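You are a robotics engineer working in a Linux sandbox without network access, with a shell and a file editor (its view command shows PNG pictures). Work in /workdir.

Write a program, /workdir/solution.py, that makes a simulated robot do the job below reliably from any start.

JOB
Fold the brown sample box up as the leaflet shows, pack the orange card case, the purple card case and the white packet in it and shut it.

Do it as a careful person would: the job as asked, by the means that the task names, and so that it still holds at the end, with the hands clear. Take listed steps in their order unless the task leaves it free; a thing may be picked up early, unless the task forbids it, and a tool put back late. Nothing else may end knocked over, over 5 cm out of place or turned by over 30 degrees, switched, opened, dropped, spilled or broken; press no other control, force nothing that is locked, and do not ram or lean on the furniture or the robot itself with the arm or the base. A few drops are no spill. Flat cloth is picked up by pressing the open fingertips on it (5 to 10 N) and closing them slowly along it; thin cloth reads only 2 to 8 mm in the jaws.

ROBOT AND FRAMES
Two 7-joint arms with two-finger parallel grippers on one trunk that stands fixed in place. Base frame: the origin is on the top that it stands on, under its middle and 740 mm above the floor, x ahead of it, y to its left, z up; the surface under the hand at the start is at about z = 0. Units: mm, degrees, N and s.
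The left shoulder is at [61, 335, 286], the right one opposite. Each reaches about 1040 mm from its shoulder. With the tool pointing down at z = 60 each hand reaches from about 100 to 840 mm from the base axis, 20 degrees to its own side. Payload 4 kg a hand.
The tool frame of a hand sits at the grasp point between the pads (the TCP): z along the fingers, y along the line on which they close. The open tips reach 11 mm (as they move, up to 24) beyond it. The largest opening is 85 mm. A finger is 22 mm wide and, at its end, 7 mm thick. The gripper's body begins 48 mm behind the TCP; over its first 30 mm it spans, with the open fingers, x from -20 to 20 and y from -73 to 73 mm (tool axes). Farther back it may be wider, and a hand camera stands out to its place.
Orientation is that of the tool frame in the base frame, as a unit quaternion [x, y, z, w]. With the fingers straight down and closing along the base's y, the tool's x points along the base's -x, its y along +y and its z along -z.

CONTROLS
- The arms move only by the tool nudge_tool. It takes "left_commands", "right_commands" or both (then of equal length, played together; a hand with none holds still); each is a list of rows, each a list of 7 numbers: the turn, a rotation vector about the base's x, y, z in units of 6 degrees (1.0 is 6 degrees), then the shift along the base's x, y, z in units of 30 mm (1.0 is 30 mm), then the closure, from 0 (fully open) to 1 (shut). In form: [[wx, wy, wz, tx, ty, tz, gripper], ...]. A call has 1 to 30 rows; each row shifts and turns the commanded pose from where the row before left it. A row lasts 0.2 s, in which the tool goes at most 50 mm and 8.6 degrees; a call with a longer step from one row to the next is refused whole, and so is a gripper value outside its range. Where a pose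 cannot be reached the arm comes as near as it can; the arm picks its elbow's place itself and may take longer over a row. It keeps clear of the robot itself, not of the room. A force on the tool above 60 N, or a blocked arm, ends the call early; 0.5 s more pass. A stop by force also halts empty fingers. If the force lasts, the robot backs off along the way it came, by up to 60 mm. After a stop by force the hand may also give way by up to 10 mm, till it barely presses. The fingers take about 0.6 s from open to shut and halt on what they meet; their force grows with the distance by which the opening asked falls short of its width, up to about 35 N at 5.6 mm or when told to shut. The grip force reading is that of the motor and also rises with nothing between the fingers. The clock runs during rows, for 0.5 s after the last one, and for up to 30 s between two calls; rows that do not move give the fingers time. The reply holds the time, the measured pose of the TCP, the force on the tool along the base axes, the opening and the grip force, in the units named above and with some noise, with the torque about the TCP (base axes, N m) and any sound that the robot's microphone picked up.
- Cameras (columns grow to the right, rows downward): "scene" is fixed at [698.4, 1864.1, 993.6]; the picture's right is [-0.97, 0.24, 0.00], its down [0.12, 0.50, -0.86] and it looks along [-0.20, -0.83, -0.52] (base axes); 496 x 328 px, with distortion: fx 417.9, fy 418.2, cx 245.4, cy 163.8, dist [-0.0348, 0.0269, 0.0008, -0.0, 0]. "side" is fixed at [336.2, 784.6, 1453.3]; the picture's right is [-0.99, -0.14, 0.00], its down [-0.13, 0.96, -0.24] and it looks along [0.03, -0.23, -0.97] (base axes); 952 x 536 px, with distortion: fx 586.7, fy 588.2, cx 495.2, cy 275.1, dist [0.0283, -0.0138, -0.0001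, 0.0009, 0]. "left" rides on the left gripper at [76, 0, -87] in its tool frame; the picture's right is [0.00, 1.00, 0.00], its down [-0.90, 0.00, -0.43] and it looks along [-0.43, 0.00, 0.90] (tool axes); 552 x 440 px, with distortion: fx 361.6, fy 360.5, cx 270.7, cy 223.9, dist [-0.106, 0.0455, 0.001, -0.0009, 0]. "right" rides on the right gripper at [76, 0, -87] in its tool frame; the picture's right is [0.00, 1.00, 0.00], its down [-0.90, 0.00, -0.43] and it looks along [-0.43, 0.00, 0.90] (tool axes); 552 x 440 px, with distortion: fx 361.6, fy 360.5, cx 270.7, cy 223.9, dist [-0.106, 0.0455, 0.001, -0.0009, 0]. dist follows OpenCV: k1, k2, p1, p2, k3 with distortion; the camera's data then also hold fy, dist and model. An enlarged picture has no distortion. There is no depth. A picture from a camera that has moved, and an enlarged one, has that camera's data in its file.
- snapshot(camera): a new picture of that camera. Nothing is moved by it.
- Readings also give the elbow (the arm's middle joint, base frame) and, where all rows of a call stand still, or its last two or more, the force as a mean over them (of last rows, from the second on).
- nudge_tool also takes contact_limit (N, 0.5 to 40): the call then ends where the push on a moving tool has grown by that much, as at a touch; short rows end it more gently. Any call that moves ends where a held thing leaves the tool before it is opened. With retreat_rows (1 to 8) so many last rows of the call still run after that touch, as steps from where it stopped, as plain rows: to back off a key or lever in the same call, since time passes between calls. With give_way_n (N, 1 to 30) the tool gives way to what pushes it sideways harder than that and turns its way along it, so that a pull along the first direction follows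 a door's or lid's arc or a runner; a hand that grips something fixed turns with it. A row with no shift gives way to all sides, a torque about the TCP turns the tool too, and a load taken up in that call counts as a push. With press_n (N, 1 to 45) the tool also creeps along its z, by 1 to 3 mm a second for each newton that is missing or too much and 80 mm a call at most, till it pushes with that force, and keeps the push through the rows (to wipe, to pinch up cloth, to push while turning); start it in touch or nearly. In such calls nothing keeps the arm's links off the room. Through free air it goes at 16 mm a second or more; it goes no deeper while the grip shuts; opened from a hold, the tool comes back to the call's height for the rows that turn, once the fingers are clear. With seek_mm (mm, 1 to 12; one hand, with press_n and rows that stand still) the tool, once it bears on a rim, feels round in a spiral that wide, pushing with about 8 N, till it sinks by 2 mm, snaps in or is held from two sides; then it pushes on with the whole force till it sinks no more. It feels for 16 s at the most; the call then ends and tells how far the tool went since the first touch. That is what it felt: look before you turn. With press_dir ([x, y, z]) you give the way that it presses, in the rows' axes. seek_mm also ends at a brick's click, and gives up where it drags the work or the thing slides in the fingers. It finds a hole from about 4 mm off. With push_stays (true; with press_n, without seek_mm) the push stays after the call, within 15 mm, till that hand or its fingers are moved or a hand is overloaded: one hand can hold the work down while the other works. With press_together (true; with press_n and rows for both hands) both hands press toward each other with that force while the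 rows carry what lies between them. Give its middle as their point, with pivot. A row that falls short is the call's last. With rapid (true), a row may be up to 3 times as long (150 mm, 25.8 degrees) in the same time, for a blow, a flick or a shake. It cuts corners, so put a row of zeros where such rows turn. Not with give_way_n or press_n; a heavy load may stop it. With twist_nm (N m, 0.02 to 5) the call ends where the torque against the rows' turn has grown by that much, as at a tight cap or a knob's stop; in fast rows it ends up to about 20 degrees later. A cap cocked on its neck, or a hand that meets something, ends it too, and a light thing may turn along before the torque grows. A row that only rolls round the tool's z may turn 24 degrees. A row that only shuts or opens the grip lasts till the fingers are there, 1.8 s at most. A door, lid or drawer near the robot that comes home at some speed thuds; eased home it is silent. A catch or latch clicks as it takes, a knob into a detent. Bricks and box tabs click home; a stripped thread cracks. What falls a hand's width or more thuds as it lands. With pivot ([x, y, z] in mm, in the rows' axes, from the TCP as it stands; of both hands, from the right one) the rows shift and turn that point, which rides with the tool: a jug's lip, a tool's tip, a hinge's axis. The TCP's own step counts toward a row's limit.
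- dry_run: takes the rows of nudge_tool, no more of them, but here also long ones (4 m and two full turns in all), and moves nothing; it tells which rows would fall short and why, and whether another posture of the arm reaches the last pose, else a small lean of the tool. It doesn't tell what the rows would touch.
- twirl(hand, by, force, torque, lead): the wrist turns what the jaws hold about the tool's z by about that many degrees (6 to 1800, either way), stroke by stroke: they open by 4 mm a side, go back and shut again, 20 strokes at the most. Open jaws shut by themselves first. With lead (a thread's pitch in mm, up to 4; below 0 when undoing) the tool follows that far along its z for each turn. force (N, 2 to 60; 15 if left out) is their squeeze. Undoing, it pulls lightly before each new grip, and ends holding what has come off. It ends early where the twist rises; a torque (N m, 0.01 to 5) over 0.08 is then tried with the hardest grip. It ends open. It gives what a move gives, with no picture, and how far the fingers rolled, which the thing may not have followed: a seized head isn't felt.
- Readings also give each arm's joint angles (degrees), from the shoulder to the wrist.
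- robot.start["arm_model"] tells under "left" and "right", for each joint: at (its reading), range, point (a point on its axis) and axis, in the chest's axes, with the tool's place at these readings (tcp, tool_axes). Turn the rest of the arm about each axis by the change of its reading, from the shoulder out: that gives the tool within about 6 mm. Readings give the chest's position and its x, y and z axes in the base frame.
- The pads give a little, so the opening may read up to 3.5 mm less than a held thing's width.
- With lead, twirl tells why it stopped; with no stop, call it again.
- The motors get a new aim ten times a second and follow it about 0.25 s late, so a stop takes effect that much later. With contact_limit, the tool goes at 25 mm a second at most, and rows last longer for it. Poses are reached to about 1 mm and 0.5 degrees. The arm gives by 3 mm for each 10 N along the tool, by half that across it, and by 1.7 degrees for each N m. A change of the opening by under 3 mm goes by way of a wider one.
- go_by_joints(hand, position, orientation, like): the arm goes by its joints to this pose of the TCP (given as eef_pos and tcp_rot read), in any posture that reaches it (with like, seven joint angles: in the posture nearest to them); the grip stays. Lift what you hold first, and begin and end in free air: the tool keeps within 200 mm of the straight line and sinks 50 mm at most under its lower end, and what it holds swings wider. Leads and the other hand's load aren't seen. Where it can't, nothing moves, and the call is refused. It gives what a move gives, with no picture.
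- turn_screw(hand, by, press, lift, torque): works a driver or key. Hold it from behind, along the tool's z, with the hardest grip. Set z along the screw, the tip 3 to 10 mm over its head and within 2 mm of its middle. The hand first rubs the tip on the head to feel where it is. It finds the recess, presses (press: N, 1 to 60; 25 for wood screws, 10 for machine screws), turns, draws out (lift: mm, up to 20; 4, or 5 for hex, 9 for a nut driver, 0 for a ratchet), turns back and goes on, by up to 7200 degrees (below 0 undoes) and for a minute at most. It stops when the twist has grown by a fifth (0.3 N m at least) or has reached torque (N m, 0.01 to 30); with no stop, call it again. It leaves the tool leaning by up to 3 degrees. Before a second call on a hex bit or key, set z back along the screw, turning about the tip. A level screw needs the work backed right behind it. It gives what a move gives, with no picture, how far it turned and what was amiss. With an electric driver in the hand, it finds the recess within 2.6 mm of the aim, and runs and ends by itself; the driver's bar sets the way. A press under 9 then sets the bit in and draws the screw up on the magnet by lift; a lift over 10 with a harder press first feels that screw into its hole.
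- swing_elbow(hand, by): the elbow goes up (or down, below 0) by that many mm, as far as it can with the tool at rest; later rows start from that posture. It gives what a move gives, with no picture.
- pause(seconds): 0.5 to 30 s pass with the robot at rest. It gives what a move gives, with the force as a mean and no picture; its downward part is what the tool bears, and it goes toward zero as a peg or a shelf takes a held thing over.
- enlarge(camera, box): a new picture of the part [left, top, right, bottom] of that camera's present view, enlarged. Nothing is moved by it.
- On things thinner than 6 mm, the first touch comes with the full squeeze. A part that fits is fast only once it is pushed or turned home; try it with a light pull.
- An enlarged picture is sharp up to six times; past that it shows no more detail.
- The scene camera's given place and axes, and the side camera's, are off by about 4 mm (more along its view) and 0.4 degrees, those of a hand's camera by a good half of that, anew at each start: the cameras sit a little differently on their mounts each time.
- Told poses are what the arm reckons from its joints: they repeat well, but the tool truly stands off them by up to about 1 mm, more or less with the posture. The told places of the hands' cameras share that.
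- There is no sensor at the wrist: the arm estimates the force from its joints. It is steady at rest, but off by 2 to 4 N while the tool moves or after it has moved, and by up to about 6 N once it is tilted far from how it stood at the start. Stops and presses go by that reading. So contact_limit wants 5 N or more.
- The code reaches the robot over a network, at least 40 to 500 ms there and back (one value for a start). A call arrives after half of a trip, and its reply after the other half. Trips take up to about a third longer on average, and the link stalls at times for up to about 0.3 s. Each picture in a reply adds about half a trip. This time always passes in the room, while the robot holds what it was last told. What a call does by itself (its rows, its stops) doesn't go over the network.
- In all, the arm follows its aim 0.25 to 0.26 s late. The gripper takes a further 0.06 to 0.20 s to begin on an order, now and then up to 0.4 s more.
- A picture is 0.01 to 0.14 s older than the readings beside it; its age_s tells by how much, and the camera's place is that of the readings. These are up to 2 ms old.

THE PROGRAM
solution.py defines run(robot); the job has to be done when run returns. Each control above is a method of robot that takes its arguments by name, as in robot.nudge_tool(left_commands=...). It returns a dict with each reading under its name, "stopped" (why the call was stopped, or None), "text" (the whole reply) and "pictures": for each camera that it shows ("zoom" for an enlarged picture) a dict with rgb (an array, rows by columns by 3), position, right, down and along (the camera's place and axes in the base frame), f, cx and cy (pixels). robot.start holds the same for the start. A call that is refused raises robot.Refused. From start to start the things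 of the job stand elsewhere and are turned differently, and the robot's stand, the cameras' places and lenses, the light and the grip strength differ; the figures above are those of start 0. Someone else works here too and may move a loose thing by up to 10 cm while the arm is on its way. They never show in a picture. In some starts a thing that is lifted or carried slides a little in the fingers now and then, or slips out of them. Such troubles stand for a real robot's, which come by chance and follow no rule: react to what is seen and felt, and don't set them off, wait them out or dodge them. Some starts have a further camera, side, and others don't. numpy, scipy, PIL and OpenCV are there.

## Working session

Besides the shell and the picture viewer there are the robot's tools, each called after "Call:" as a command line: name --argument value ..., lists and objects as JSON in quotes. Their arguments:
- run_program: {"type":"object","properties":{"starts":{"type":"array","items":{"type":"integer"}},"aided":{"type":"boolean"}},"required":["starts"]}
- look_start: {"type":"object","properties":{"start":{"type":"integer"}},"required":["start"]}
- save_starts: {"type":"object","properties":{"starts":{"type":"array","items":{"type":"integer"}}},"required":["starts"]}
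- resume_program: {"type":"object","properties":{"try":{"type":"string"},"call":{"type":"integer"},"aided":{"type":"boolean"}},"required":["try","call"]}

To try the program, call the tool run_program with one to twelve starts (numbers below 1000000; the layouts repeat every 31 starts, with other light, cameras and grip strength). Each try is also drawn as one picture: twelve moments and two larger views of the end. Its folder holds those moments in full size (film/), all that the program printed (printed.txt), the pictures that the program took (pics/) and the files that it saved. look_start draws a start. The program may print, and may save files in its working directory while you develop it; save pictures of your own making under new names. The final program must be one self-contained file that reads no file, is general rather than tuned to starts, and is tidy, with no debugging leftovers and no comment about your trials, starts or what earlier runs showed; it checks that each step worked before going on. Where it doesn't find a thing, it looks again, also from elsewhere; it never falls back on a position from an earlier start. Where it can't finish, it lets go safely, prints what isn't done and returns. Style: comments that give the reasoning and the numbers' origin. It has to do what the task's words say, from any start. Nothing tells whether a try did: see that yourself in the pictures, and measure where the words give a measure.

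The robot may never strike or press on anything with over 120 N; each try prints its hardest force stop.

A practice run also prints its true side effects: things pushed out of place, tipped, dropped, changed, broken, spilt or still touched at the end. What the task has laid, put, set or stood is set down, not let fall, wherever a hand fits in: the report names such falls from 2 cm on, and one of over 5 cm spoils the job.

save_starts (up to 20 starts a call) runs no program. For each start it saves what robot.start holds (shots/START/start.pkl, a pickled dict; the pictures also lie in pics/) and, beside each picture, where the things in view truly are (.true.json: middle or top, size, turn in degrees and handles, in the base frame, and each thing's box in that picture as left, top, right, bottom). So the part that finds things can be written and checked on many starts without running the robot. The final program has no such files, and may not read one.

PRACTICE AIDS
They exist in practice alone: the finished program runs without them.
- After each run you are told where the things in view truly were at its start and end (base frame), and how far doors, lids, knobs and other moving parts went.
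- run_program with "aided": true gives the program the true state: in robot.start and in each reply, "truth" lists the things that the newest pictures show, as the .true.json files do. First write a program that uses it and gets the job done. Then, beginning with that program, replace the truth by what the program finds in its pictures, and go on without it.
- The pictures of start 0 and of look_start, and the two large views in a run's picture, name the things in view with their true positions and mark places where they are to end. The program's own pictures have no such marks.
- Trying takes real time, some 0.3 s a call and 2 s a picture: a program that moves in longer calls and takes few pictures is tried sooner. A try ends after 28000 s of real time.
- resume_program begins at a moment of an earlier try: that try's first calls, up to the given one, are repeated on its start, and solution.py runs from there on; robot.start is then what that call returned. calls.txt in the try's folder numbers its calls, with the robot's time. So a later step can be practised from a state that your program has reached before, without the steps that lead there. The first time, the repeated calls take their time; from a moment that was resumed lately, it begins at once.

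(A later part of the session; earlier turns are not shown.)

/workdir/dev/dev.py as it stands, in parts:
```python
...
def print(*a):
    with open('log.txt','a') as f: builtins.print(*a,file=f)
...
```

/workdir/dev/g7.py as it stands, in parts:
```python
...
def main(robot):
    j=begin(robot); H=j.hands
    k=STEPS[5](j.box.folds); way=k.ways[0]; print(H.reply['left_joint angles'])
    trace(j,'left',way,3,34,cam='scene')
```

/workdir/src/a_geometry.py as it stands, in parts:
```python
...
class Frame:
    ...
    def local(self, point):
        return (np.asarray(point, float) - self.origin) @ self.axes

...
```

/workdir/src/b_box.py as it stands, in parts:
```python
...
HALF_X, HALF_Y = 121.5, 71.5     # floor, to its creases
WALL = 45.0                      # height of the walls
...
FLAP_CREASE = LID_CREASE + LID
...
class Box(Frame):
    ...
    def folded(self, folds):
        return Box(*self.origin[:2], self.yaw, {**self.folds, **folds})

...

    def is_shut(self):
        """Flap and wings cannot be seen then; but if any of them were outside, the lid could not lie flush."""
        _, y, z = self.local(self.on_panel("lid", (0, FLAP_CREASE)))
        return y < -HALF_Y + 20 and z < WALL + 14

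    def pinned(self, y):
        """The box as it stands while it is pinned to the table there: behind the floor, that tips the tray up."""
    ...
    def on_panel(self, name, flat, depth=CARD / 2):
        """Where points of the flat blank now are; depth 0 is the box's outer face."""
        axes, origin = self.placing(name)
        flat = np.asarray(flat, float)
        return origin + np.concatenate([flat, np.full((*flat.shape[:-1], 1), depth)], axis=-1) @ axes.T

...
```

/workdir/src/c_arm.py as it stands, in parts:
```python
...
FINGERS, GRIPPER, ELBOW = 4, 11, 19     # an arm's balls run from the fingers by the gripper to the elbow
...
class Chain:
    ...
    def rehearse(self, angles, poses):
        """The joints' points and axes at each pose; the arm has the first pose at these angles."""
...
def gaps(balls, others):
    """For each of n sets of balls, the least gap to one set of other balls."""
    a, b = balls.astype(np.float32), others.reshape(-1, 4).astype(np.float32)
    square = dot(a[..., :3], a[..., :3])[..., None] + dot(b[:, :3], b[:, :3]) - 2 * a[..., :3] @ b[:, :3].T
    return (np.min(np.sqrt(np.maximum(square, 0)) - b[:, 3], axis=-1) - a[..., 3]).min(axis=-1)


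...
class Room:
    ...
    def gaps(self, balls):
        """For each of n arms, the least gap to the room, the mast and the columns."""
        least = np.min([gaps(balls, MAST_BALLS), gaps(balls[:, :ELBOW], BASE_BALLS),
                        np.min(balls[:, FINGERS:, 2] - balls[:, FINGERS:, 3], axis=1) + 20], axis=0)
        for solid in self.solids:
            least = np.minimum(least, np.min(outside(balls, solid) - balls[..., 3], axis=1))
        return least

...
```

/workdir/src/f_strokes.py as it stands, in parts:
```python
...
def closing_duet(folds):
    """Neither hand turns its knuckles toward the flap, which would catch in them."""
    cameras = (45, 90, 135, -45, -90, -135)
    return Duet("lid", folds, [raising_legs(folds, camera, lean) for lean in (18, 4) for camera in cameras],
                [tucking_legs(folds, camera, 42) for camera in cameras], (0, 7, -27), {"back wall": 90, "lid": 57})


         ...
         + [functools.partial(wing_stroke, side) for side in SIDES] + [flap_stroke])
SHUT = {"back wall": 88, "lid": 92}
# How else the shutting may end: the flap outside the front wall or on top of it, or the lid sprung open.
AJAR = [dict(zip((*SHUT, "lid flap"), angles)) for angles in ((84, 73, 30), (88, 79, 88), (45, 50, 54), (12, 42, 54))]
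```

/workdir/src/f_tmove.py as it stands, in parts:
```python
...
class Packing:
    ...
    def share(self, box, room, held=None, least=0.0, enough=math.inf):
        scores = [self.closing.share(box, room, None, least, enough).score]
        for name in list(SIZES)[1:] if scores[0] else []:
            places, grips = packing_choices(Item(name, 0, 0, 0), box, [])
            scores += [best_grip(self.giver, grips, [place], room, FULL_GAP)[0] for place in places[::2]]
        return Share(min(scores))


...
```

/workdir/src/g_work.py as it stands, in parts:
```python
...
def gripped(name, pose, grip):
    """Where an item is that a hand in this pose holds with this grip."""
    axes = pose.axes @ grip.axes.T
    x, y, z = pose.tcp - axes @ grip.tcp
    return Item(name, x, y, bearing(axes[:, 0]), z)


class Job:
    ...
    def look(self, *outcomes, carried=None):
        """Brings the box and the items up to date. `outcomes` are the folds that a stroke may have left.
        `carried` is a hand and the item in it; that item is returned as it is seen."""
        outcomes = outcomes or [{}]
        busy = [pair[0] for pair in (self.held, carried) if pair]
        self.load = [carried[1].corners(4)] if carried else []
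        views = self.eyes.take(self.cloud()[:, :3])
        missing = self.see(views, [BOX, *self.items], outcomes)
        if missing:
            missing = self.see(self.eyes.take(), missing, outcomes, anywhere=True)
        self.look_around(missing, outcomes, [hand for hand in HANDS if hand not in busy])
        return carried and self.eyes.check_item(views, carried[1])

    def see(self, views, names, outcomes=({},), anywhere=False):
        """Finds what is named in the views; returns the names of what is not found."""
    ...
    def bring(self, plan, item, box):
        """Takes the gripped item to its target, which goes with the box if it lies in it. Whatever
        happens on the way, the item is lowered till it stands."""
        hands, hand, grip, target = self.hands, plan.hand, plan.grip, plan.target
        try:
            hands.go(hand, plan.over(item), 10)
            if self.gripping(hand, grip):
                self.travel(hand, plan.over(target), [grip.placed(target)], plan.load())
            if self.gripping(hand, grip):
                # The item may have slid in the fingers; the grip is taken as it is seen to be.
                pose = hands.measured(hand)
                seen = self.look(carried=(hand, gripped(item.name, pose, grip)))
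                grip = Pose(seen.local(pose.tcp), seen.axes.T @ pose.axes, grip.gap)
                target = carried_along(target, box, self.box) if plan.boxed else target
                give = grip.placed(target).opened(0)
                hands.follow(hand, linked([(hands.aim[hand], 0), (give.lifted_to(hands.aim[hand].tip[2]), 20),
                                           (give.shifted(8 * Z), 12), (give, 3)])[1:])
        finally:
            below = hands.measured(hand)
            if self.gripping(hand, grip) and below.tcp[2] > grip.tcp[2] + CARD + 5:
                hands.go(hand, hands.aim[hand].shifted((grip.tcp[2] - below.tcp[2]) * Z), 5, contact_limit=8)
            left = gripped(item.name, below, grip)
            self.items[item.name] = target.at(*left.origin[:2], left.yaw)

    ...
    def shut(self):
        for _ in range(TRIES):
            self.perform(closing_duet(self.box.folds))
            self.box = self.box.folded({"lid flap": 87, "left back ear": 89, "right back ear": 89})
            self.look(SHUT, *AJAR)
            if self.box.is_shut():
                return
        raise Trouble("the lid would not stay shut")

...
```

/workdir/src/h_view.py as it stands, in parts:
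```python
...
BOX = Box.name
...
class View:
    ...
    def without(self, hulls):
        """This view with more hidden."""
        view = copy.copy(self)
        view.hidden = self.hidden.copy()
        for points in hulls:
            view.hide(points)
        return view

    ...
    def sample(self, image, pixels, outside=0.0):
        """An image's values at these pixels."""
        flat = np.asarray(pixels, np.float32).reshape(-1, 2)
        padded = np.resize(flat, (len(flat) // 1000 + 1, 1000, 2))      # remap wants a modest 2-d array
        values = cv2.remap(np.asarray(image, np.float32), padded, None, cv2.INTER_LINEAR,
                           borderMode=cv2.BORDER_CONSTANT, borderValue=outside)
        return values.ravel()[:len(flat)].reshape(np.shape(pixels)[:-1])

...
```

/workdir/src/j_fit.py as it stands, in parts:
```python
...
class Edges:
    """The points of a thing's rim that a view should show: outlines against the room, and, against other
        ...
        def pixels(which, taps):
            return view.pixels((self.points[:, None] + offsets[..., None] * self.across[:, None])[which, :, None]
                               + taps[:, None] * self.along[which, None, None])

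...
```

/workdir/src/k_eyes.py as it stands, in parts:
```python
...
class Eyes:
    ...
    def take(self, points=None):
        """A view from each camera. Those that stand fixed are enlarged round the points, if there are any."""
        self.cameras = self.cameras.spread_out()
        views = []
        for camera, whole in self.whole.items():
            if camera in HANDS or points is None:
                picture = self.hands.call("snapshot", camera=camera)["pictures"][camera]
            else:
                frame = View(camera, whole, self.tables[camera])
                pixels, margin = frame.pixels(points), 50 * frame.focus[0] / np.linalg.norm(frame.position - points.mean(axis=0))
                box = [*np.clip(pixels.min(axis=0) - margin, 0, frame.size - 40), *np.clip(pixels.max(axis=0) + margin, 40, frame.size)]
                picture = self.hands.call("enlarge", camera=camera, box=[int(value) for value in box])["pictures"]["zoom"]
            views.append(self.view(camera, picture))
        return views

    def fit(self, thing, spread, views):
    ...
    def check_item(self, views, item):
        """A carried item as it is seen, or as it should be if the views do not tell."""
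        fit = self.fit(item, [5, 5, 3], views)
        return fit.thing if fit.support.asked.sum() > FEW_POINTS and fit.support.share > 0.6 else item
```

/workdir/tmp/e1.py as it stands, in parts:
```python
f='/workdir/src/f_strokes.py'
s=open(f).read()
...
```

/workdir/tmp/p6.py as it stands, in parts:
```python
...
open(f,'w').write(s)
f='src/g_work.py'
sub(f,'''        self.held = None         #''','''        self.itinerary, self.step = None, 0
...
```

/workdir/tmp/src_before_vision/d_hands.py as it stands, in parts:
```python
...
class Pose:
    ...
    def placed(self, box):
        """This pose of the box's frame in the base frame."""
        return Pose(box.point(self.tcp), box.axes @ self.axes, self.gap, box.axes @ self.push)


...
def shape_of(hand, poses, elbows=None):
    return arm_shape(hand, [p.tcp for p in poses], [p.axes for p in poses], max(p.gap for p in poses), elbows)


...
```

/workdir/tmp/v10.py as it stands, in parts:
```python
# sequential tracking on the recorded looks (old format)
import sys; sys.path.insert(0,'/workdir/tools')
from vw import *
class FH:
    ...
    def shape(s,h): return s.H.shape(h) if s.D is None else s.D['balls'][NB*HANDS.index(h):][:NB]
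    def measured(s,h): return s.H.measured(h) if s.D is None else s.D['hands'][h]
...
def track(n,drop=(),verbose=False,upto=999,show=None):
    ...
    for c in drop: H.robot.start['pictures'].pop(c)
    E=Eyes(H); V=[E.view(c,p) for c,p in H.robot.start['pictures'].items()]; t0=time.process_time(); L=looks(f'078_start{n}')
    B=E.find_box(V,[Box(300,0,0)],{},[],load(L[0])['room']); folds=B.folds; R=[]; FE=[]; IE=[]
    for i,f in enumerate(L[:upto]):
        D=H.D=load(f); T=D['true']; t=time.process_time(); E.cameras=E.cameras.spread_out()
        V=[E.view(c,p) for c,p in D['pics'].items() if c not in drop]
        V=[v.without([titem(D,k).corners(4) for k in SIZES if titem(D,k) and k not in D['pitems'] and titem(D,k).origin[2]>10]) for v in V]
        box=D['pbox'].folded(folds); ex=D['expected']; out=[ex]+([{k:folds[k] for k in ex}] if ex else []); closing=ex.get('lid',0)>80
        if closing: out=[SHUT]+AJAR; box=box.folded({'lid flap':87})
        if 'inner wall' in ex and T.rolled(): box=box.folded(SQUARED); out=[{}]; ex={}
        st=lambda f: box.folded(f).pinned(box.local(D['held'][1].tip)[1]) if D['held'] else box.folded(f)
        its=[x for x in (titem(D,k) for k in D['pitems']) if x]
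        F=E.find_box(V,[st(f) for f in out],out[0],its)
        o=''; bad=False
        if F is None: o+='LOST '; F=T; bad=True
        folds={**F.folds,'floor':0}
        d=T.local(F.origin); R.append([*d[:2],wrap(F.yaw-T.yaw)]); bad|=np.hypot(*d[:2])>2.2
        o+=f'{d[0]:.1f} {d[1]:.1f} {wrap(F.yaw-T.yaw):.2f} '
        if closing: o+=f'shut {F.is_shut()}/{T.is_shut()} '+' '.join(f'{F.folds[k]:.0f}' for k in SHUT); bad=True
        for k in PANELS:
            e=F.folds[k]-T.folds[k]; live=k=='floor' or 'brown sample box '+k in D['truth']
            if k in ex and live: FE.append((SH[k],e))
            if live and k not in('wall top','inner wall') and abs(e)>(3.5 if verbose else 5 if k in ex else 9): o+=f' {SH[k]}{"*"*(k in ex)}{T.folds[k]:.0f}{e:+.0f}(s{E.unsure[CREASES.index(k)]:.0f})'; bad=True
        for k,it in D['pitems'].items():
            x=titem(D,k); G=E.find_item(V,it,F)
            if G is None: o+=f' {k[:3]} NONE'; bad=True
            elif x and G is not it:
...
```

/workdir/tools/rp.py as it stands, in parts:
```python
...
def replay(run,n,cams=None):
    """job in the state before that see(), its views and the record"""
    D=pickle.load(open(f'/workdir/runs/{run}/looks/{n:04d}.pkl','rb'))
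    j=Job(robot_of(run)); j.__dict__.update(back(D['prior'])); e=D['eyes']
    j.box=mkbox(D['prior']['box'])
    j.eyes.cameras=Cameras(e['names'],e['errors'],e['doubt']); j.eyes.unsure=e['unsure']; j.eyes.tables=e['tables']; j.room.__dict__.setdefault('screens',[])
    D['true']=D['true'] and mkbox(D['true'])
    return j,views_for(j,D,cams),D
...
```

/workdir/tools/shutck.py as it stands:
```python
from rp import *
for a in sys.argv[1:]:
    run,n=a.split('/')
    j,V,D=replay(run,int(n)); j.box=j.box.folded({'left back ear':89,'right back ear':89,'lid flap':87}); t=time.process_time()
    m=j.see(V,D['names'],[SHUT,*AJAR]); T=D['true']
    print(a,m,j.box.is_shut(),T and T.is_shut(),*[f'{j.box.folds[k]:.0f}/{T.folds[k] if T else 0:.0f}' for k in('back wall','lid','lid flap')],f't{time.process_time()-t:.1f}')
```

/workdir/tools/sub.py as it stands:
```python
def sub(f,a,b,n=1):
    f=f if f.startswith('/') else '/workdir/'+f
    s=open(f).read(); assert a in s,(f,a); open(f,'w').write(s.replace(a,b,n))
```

View /workdir/tmp/m.png

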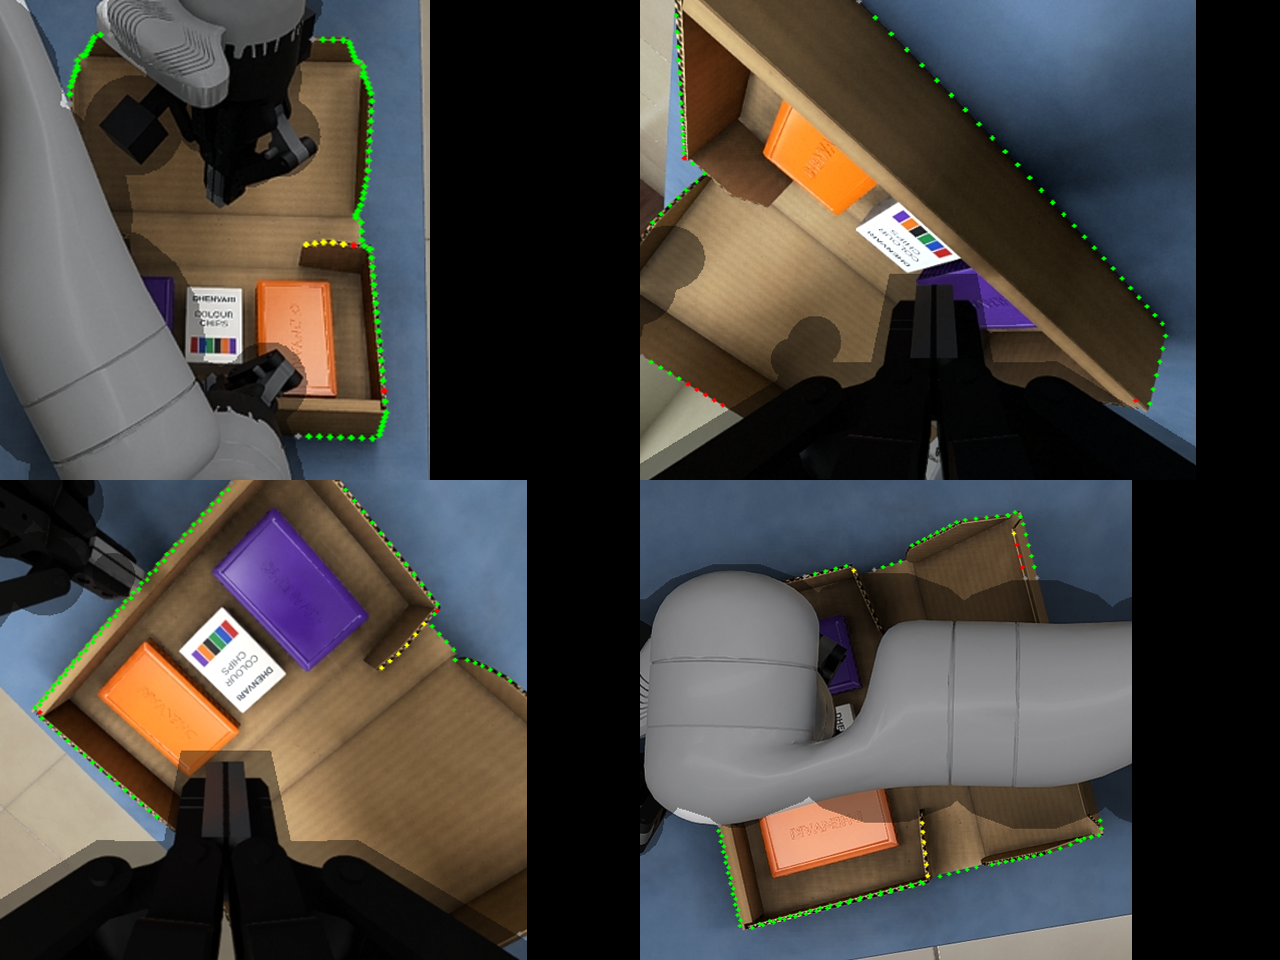

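```bash
cd /workdir && python3 - <<'P'
import sys; sys.path.insert(0,'tools')
from sub import *
sub('src/b_box.py','''    def is_shut(self):
        """Flap and wings cannot be seen then; but if any of them were outside, the lid could not lie flush."""
        _, y, z = self.local(self.on_panel("lid", (0, FLAP_CREASE)))
        return y < -HALF_Y + 20 and z < WALL + 14

''','')
s=open('src/k_eyes.py').read()
s+='''

def overhang(box, views):
    """How many points of the box's outline have more card a few mm beyond them."""
    count = 0
    for view in views:
        edges = Edges(box, view)
        beyond = view.pixels(edges.points + (4 + edges.grain)[:, None] * edges.across)
        count += (edges.weight * ~edges.fluted) @ view.sample(view.shows[BOX] & (view.hidden == 0), beyond)
    return count
'''
open('src/k_eyes.py','w').write(s)
sub('src/g_work.py','''        `carried` is a hand and the item in it; that item is returned as it is seen."""''','''        `carried` is a hand and the item in it. Returns the views."""''')
sub('src/g_work.py','''        return carried and self.eyes.check_item(views, carried[1])
''','''        return views
''')
sub('src/g_work.py','''                seen = self.look(carried=(hand, gripped(item.name, pose, grip)))
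''','''                seen = gripped(item.name, pose, grip)
                seen = self.eyes.check_item(self.look(carried=(hand, seen)), seen)
''')
sub('src/g_work.py','''            self.box = self.box.folded({"lid flap": 87, "left back ear": 89, "right back ear": 89})
            self.look(SHUT, *AJAR)
            if self.box.is_shut():
                return
''','''            self.box = self.box.folded({"left back ear": 89, "right back ear": 89})
            views = [view.without(self.room.screens) for view in self.look(SHUT, *AJAR)]
            # Flap and wings cannot be seen in the shut box; outside, they would stick out and keep the lid up.
            if overhang(self.box.folded(SHUT), views) < 6:
                self.box = self.box.folded(SHUT)
                return
''')
sub('src/f_strokes.py','''SHUT = {"back wall": 88, "lid": 92}''','''SHUT = {"back wall": 87, "lid": 93, "lid flap": 85}''')
sub('src/f_strokes.py','''dict(zip((*SHUT, "lid flap"), angles))''','''dict(zip(SHUT, angles))''')
sub('src/f_strokes.py','''((84, 73, 30),''','''((86, 84, 25), (84, 73, 30),''')
sub('tools/shutck.py',"j.box.is_shut(),T and T.is_shut(),","[round(overhang(j.box.folded(SHUT),[v.without(j.room.screens)])) for v in V],")
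sub('tmp/v10.py',"shut {F.is_shut()}/{T.is_shut()} ","shut {[round(overhang(F.folded(SHUT),[v])) for v in V]} true {T.folds[\"back wall\"]:.0f} {T.folds[\"lid\"]:.0f} ")
sub('tmp/v10.py',"box=box.folded({'lid flap':87})","box=box.folded({'left back ear':89,'right back ear':89})")
P
cd tools; (timeout 200 python3 shutck.py 084_start25/{519,544,569,595} 084_start13/{414,439,464,489} 083_start3/{452,477,503,529} 084_start0/474 084_start6/541 084_start12/538 > ../tmp/o1.txt 2>&1 &); cat > ../tmp/c1.py <<'E'
import sys; sys.path.insert(0,'/workdir/tools')
from rp import *
j,V,D=replay('084_start13',406); j.see(V,D['names']); H=j.hands
plan=closing_duet(j.box.folds).share(j.box,j.room,j.held); print(plan.score,plan.worker,j.box.origin,j.box.yaw)
R=H.shape('right'); Rp=shape_of('right',[H.measured('right')])[0][0]; print('right elbow real/planned',R[ELBOW].round(),Rp[ELBOW].round())
leg=[p.placed(j.box) for p in plan.legs[0]]
post=H.chains['left'].rehearse(H.reply['left_joint angles'],[H.measured('left'),*leg])[1:]
el=np.array([p[3] for p,_ in post]); real=shape_of('left',leg,el)[0]; pl=shape_of('left',leg)[0]
for i in range(0,len(leg),2):
    d=np.linalg.norm(real[i,:,None,:3]-R[None,:,:3],axis=-1)-real[i,:,None,3]-R[None,:,3]; a,b=np.unravel_index(d.argmin(),d.shape)
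    print(i,j.box.local(leg[i].tip).round(),'planned',gaps(pl[i:i+1],Rp).round(),'real',d.min().round(),a,b,'elbow drift',np.linalg.norm(el[i]-pl[i,ELBOW,:3]).round())
print(FINGERS,GRIPPER,ELBOW,len(R))
E
timeout 100 python3 ../tmp/c1.py; sleep 25; cat ../tmp/o1.txt; cat ../src/c_arm.py | sed -n 1,140p
```

```text
11.598321514005685 left [ 474.6554425  -251.01780801    0.        ] 50.14384388611255
right elbow real/planned [ 431. -428.  458.   60.] [ 437. -396.  461.   60.]
0 [ -0. 298. 100.] planned [166.] real 174.0 8 24 elbow drift 7.0
2 [ -0. 298.  54.] planned [178.] real 184.0 10 24 elbow drift 7.0
4 [ -0. 298.   7.] planned [194.] real 199.0 10 24 elbow drift 6.0
6 [  0. 284.   7.] planned [188.] real 196.0 10 24 elbow drift 6.0
8 [ -0. 270.   7.] planned [182.] real 192.0 14 23 elbow drift 7.0
10 [ -0. 261.  34.] planned [173.] real 182.0 10 23 elbow drift 8.0
12 [ -0. 245.  66.] planned [156.] real 165.0 10 23 elbow drift 9.0
14 [ -0. 224.  96.] planned [139.] real 152.0 10 23 elbow drift 10.0
16 [  0. 199. 121.] planned [122.] real 137.0 10 22 elbow drift 10.0
18 [  0. 170. 141.] planned [109.] real 124.0 10 22 elbow drift 10.0
20 [  0. 138. 155.] planned [90.] real 110.0 10 21 elbow drift 9.0
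22 [ -0. 104. 162.] planned [78.] real 98.0 10 21 elbow drift 9.0
24 [ -0.  72. 162.] planned [68.] real 91.0 10 20 elbow drift 8.0
26 [  0.  51. 159.] planned [63.] real 85.0 10 20 elbow drift 8.0
28 [ -0.  35. 153.] planned [63.] real 84.0 10 20 elbow drift 7.0
30 [ -0.  21. 145.] planned [60.] real 85.0 10 20 elbow drift 7.0
32 [ -0.  11. 132.] planned [54.] real 80.0 1 7 elbow drift 7.0
34 [ -0.  10. 112.] planned [54.] real 70.0 7 7 elbow drift 7.0
36 [-0. 13. 93.] planned [59.] real 63.0 7 7 elbow drift 7.0
38 [-0. 26. 85.] planned [64.] real 72.0 7 7 elbow drift 7.0
4 11 19 25

# ---------------------------------------------------------------- the arms and the room

# Link lengths and joint ranges follow robot.start["arm_model"].
SHOULDER = {"left": np.array([60.0, 330.0, 286.0]), "right": np.array([60.0, -330.0, 286.0])}
UPPER_ARM, FOREARM, WRIST = 420.8, 314.4, 309.5
FOLDED_REACH = 243.0             # shoulder to wrist with the elbow at its 145 degree limit
# N mm per radian, and mm per N for the tool itself: fitted to presses on the table in many postures.
JOINT_STIFFNESS = np.array([890e3] * 4 + [516e3] * 3)
GIVE_ALONG, GIVE_ACROSS = 0.28, 0.08
MOST_LEAD = 35.0                 # the robot counts as blocked when it is sent 40 mm beyond where it is
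FULL_GAP = 85.0
TIP_X, TIP_Y = 11.0, 6.3         # half size of the two shut fingertips; one finger is TIP_Y thick

# The hand and the mast as balls (x, y, z, radius), fitted to their pictures.
HAND_BALLS = np.array([
    (0, 0, -85, 42), (0, 0, -130, 44), (0, 42, -65, 24), (0, -42, -65, 24),
    (80, 0, -98, 28), (-50, 0, -115, 18), (50, 0, -168, 36),
    (0, 0, -175, 44), (0, 0, -220, 46), (0, 0, -265, 48), (0, 0, -WRIST, 54)], float)
MAST_BALLS = np.array([(0, 0, 30, 45), (35, 0, 75, 32), (-70, 0, 65, 36)]
                      + [(10 - 0.25 * z, 0, z, 26) for z in range(100, 1000, 45)], float)
# The links' balls as shares of wrist, elbow and shoulder, and the arms' columns. They are a little
# larger than the arms look, since the robot refuses to bring its own parts closer than that.
LINK_BALLS = np.array([(1 - t, t, 0, 53) for t in (0.2, 0.4, 0.6, 0.8)] + [(0, 1 - t, t, 60) for t in np.arange(6) / 6])
BASE_BALLS = np.array([(*SHOULDER[hand][:2], z, 62) for hand in HANDS for z in (40, 120, 200, 286)])
FEET = [(60, 330, 50), (60, -330, 50), (15, 0, 55), (-60, 0, 45)]      # of the arms and the mast
FINGERS, GRIPPER, ELBOW = 4, 11, 19     # an arm's balls run from the fingers by the gripper to the elbow


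def tip_reach(gap):
    """How far the fingertips stand beyond the TCP: they swing on 57.5 mm links."""
    return math.sqrt(57.5 ** 2 - (gap / 2 - 5.7) ** 2) - 33.8


def tip_extent(axes, direction):
    """How far the shut fingertips' rim stands out from the tool's axis in a direction."""
    return TIP_X * np.abs(direction @ axes[:, 0]) + TIP_Y * np.abs(direction @ axes[:, 1])


def arm_posture(hand, tcp, axes, elbow=None):
    """For tool poses (n of them): the wrist, the elbow, the slack to the joint limits in mm and the
    last joint's roll. The elbow is taken at its highest place unless it is given."""
    shoulder, along = SHOULDER[hand], axes[:, :, 2]
    wrist = tcp - WRIST * along
    out = wrist - shoulder
    reach = np.sqrt(dot(out, out))
    if elbow is None:
        toward = out / reach[:, None]
        ahead = np.clip((UPPER_ARM ** 2 - FOREARM ** 2 + reach ** 2) / (2 * reach), -UPPER_ARM, UPPER_ARM)
        elbow = shoulder + ahead[:, None] * toward + np.sqrt(UPPER_ARM ** 2 - ahead ** 2)[:, None] * unit(Z - toward * toward[:, 2:])
    forearm = np.einsum("ni,nij->jn", unit(wrist - elbow), axes)
    bend, roll = np.degrees(np.arccos(np.clip(forearm[2], -1, 1))), bearing(forearm.T)
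    # The wrist bends by 117 degrees at most. The elbow is thrown aside when the wrist is nearly
    # straight or right over the shoulder, and from about 150 degrees of roll on.
    return wrist, elbow, np.min([UPPER_ARM + FOREARM - reach, reach - FOLDED_REACH, np.hypot(out[:, 0], out[:, 1]) - 130,
                                 4 * (117 - bend), 4 * (bend - 22), 2 * (150 - np.abs(roll))], axis=0), roll


def hand_balls(tcp, axes, gap=0.0):
    """The hand as balls, for n tool poses."""
    fingers = [(0, s * y, tip_reach(gap) - back, radius) for s in (-1, 1) for y, back, radius in ((gap / 2, 14, 11), (gap * 0.37 + 20, 52, 18))]
    return placed_balls(np.vstack([fingers, HAND_BALLS]), tcp, axes)


def placed_balls(local, tcp, axes):
    balls = np.repeat(local[None], len(tcp), axis=0)
    balls[..., :3] = tcp[:, None] + local[:, :3] @ axes.transpose(0, 2, 1)
    return balls


def arm_shape(hand, tcp, axes, gap=0.0, elbow=None):
    """The moving part of the arm as balls, and the slack to its joint limits."""
    tcp, axes = np.reshape(tcp, (-1, 3)), np.reshape(axes, (-1, 3, 3))
    wrist, elbow, slack, _ = arm_posture(hand, tcp, axes, elbow)
    joints = np.stack(np.broadcast_arrays(wrist, elbow, SHOULDER[hand]), axis=1)
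    links = np.repeat(LINK_BALLS[None], len(tcp), axis=0)
    links[..., :3] = LINK_BALLS[:, :3] @ joints
    return np.concatenate([hand_balls(tcp, axes, gap), links], axis=1), slack


class Chain:
    """An arm's joints. The robot takes the least joint motion for each row, so that the elbow
    drifts from its highest place; this rehearses where it goes."""

    def __init__(self, model, chest):
        self.points, self.axes = np.array(model["point"]) + chest, unit(model["axis"])
        self.readings, self.tcp = np.array(model["at"]), np.array(model["tcp"]) + chest

    def place(self, angles):
        """The joints' points and axes, the TCP and the tool's turn from the model's posture."""
        rotation, shift, points, axes = np.eye(3), np.zeros(3), [], []
        for point, axis, joint in zip(self.points, self.axes, turn(self.axes * (angles - self.readings)[:, None])):
            points.append(rotation @ point + shift)
            axes.append(rotation @ axis)
            rotation, shift = rotation @ joint, shift + rotation @ (point - joint @ point)
        return np.array(points), np.array(axes), rotation @ self.tcp + shift, rotation

    def rehearse(self, angles, poses):
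        """The joints' points and axes at each pose; the arm has the first pose at these angles."""
        angles = np.array(angles, float)
        _, _, first_tcp, first_turn = self.place(angles)
        postures = []
        for pose in poses:
            for _ in range(2):
                points, axes, tcp, rotation = self.place(angles)
                error = np.concatenate([(first_tcp + pose.tcp - poses[0].tcp - tcp) / 1000, np.radians(
                    turn_vector(pose.axes @ poses[0].axes.T @ first_turn @ rotation.T))])
                jacobian = np.vstack([np.cross(axes, tcp - points).T / 1000, axes.T])
                angles = angles + np.degrees(jacobian.T @ np.linalg.solve(jacobian @ jacobian.T + 1e-4 * np.eye(6), error))
            postures.append((points, axes))
        return postures


def yielding(posture, pose):
    """How far beyond a contact the tool has to be sent to give it the pose's push."""
    levers = np.cross(posture[1], pose.tip - posture[0])
    along = pose.axes[:, 2]
    lead = (levers @ pose.push / JOINT_STIFFNESS) @ levers + GIVE_ACROSS * pose.push + (GIVE_ALONG - GIVE_ACROSS) * along * (along @ pose.push)
    return lead * MOST_LEAD / max(np.linalg.norm(lead), MOST_LEAD)


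def strength(hand, tips, pushes):
    """A score like a clearance: 12 where the arm just gives these pushes within its lead, and 0
    where a tenth is missing. The give grows with the square of the distance from the shoulder."""
    force = np.maximum(np.linalg.norm(pushes, axis=-1), 1.0)
    furthest = 1000 * np.sqrt((MOST_LEAD / force - GIVE_ALONG) / 1.55)
    return 12 + (furthest - np.linalg.norm((tips - SHOULDER[hand])[:, :2], axis=1)) / 4


def gaps(balls, others):
    """For each of n sets of balls, the least gap to one set of other balls."""
    a, b = balls.astype(np.float32), others.reshape(-1, 4).astype(np.float32)
    square = dot(a[..., :3], a[..., :3])[..., None] + dot(b[:, :3], b[:, :3]) - 2 * a[..., :3] @ b[:, :3].T
    return (np.min(np.sqrt(np.maximum(square, 0)) - b[:, 3], axis=-1) - a[..., 3]).min(axis=-1)


def as_balls(points, radius=0.0):
    return np.column_stack([points, np.full(len(points), radius)])
```

```bash
cd /workdir; cat tmp/o1.txt; wc -l src/* dev/*; cat b.sh; cat dev/f1.py; ps aux | grep python | head
```

```text
084_start25/519 [] [0, 0, 0, 0] 85/87 89/93 85/85 t4.9
084_start25/544 [] [0, 0, 0, 0] 86/87 87/93 85/85 t0.8
084_start25/569 [] [0, 0, 0, 0] 86/87 87/93 85/85 t4.9
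084_start25/595 [] [0, 0, 0, 0] 86/87 87/93 85/85 t5.2
084_start13/414 [] [22, 17, 17, 4] 17/22 35/33 39/53 t5.2
084_start13/439 [] [0, 3, 0, 18] 90/90 84/84 49/47 t1.2
084_start13/464 [] [0, 31, 0, 7] 86/86 85/86 85/24 t1.1
084_start13/489 [] [0, 14, 0, 6] 86/86 85/84 22/23 t0.7
083_start3/452 [] [0, 0, 0, 0] 91/87 93/93 85/85 t0.6
083_start3/477 [] [0, 0, 0, 0] 89/87 93/94 85/84 t0.5
083_start3/503 [] [0, 0, 0, 0] 89/87 93/94 85/84 t0.5
083_start3/529 [] [0, 0, 0, 0] 89/87 93/94 85/84 t0.6
084_start0/474 [] [0, 0, 0, 0] 86/87 91/93 85/85 t0.8
084_start6/541 [] [0, 0, 0, 0] 88/87 93/93 85/85 t0.8
084_start12/538 [] [0, 0, 0, 0] 88/87 93/93 85/85 t0.9
   110 src/a_geometry.py
   178 src/b_box.py
   159 src/c_arm.py
   216 src/d_hands.py
   171 src/e_plan.py
   317 src/f_strokes.py
   264 src/f_tmove.py
   443 src/g_work.py
   110 src/h_view.py
    99 src/i_room.py
   218 src/j_fit.py
   134 src/k_eyes.py
    28 dev/cal.py
   166 dev/dev.py
    16 dev/e1.py
     4 dev/e10.py
     3 dev/e11.py
     9 dev/e12.py
     6 dev/e13.py
     4 dev/e14.py
    22 dev/e15.py
    41 dev/e16.py
    52 dev/e17.py
    14 dev/e18.py
    10 dev/e19.py
    18 dev/e2.py
    41 dev/e20.py
     9 dev/e21.py
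     9 dev/e22.py
     7 dev/e23.py
    26 dev/e24.py
    23 dev/e25.py
     5 dev/e26.py
     7 dev/e27.py
    18 dev/e28.py
     5 dev/e29.py
    31 dev/e3.py
    13 dev/e30.py
    20 dev/e31.py
    24 dev/e32.py
    38 dev/e33.py
    37 dev/e34.py
    37 dev/e35.py
    16 dev/e36.py
    27 dev/e4.py
    14 dev/e5.py
    25 dev/e6.py
    15 dev/e7.py
    14 dev/e8.py
    16 dev/e9.py
     4 dev/f1.py
     8 dev/f2.py
    13 dev/g1.py
    27 dev/g2.py
    25 dev/g3.py
    26 dev/g4.py
     6 dev/g5.py
    11 dev/g6.py
     5 dev/g7.py
    14 dev/g8.py
    10 dev/g9.py
    11 dev/h1.py
   124 dev/lib.py
  3573 total
#!/bin/bash
# build solution.py from src/, dev/dev.py and one experiment: b.sh exp.py [runprefix call]...
cd /workdir
echo 'def run(robot): pass' > solution.py
python3 - "$@" <<'P'
import sys,glob
st={}
import os
for r,c in zip(sys.argv[2::2],sys.argv[3::2]):
    d=glob.glob(f'runs/{r}*')[0]; n=min(k for k in (int(f[:-4]) for f in os.listdir(d+'/state')) if k>=int(c)); st[(r,int(c))]=open(d+f'/state/{n}.pkl','rb').read()
    if n!=int(c): print('state',n,'for',c)
src=''.join(open(f).read() for f in sorted(glob.glob('src/*.py')))
open('solution.py','w').write(f'RESUME={st!r}\n'+src+open('dev/dev.py').read()+open(sys.argv[1]).read())
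P
python3 -m py_compile solution.py
LIMIT=3000
def main(robot):
    try: real_run(robot)
    finally: print('cpu',time.process_time())
agent    12773  0.0  0.0   4320  2664 ?        S    10:38   0:00 grep python
```

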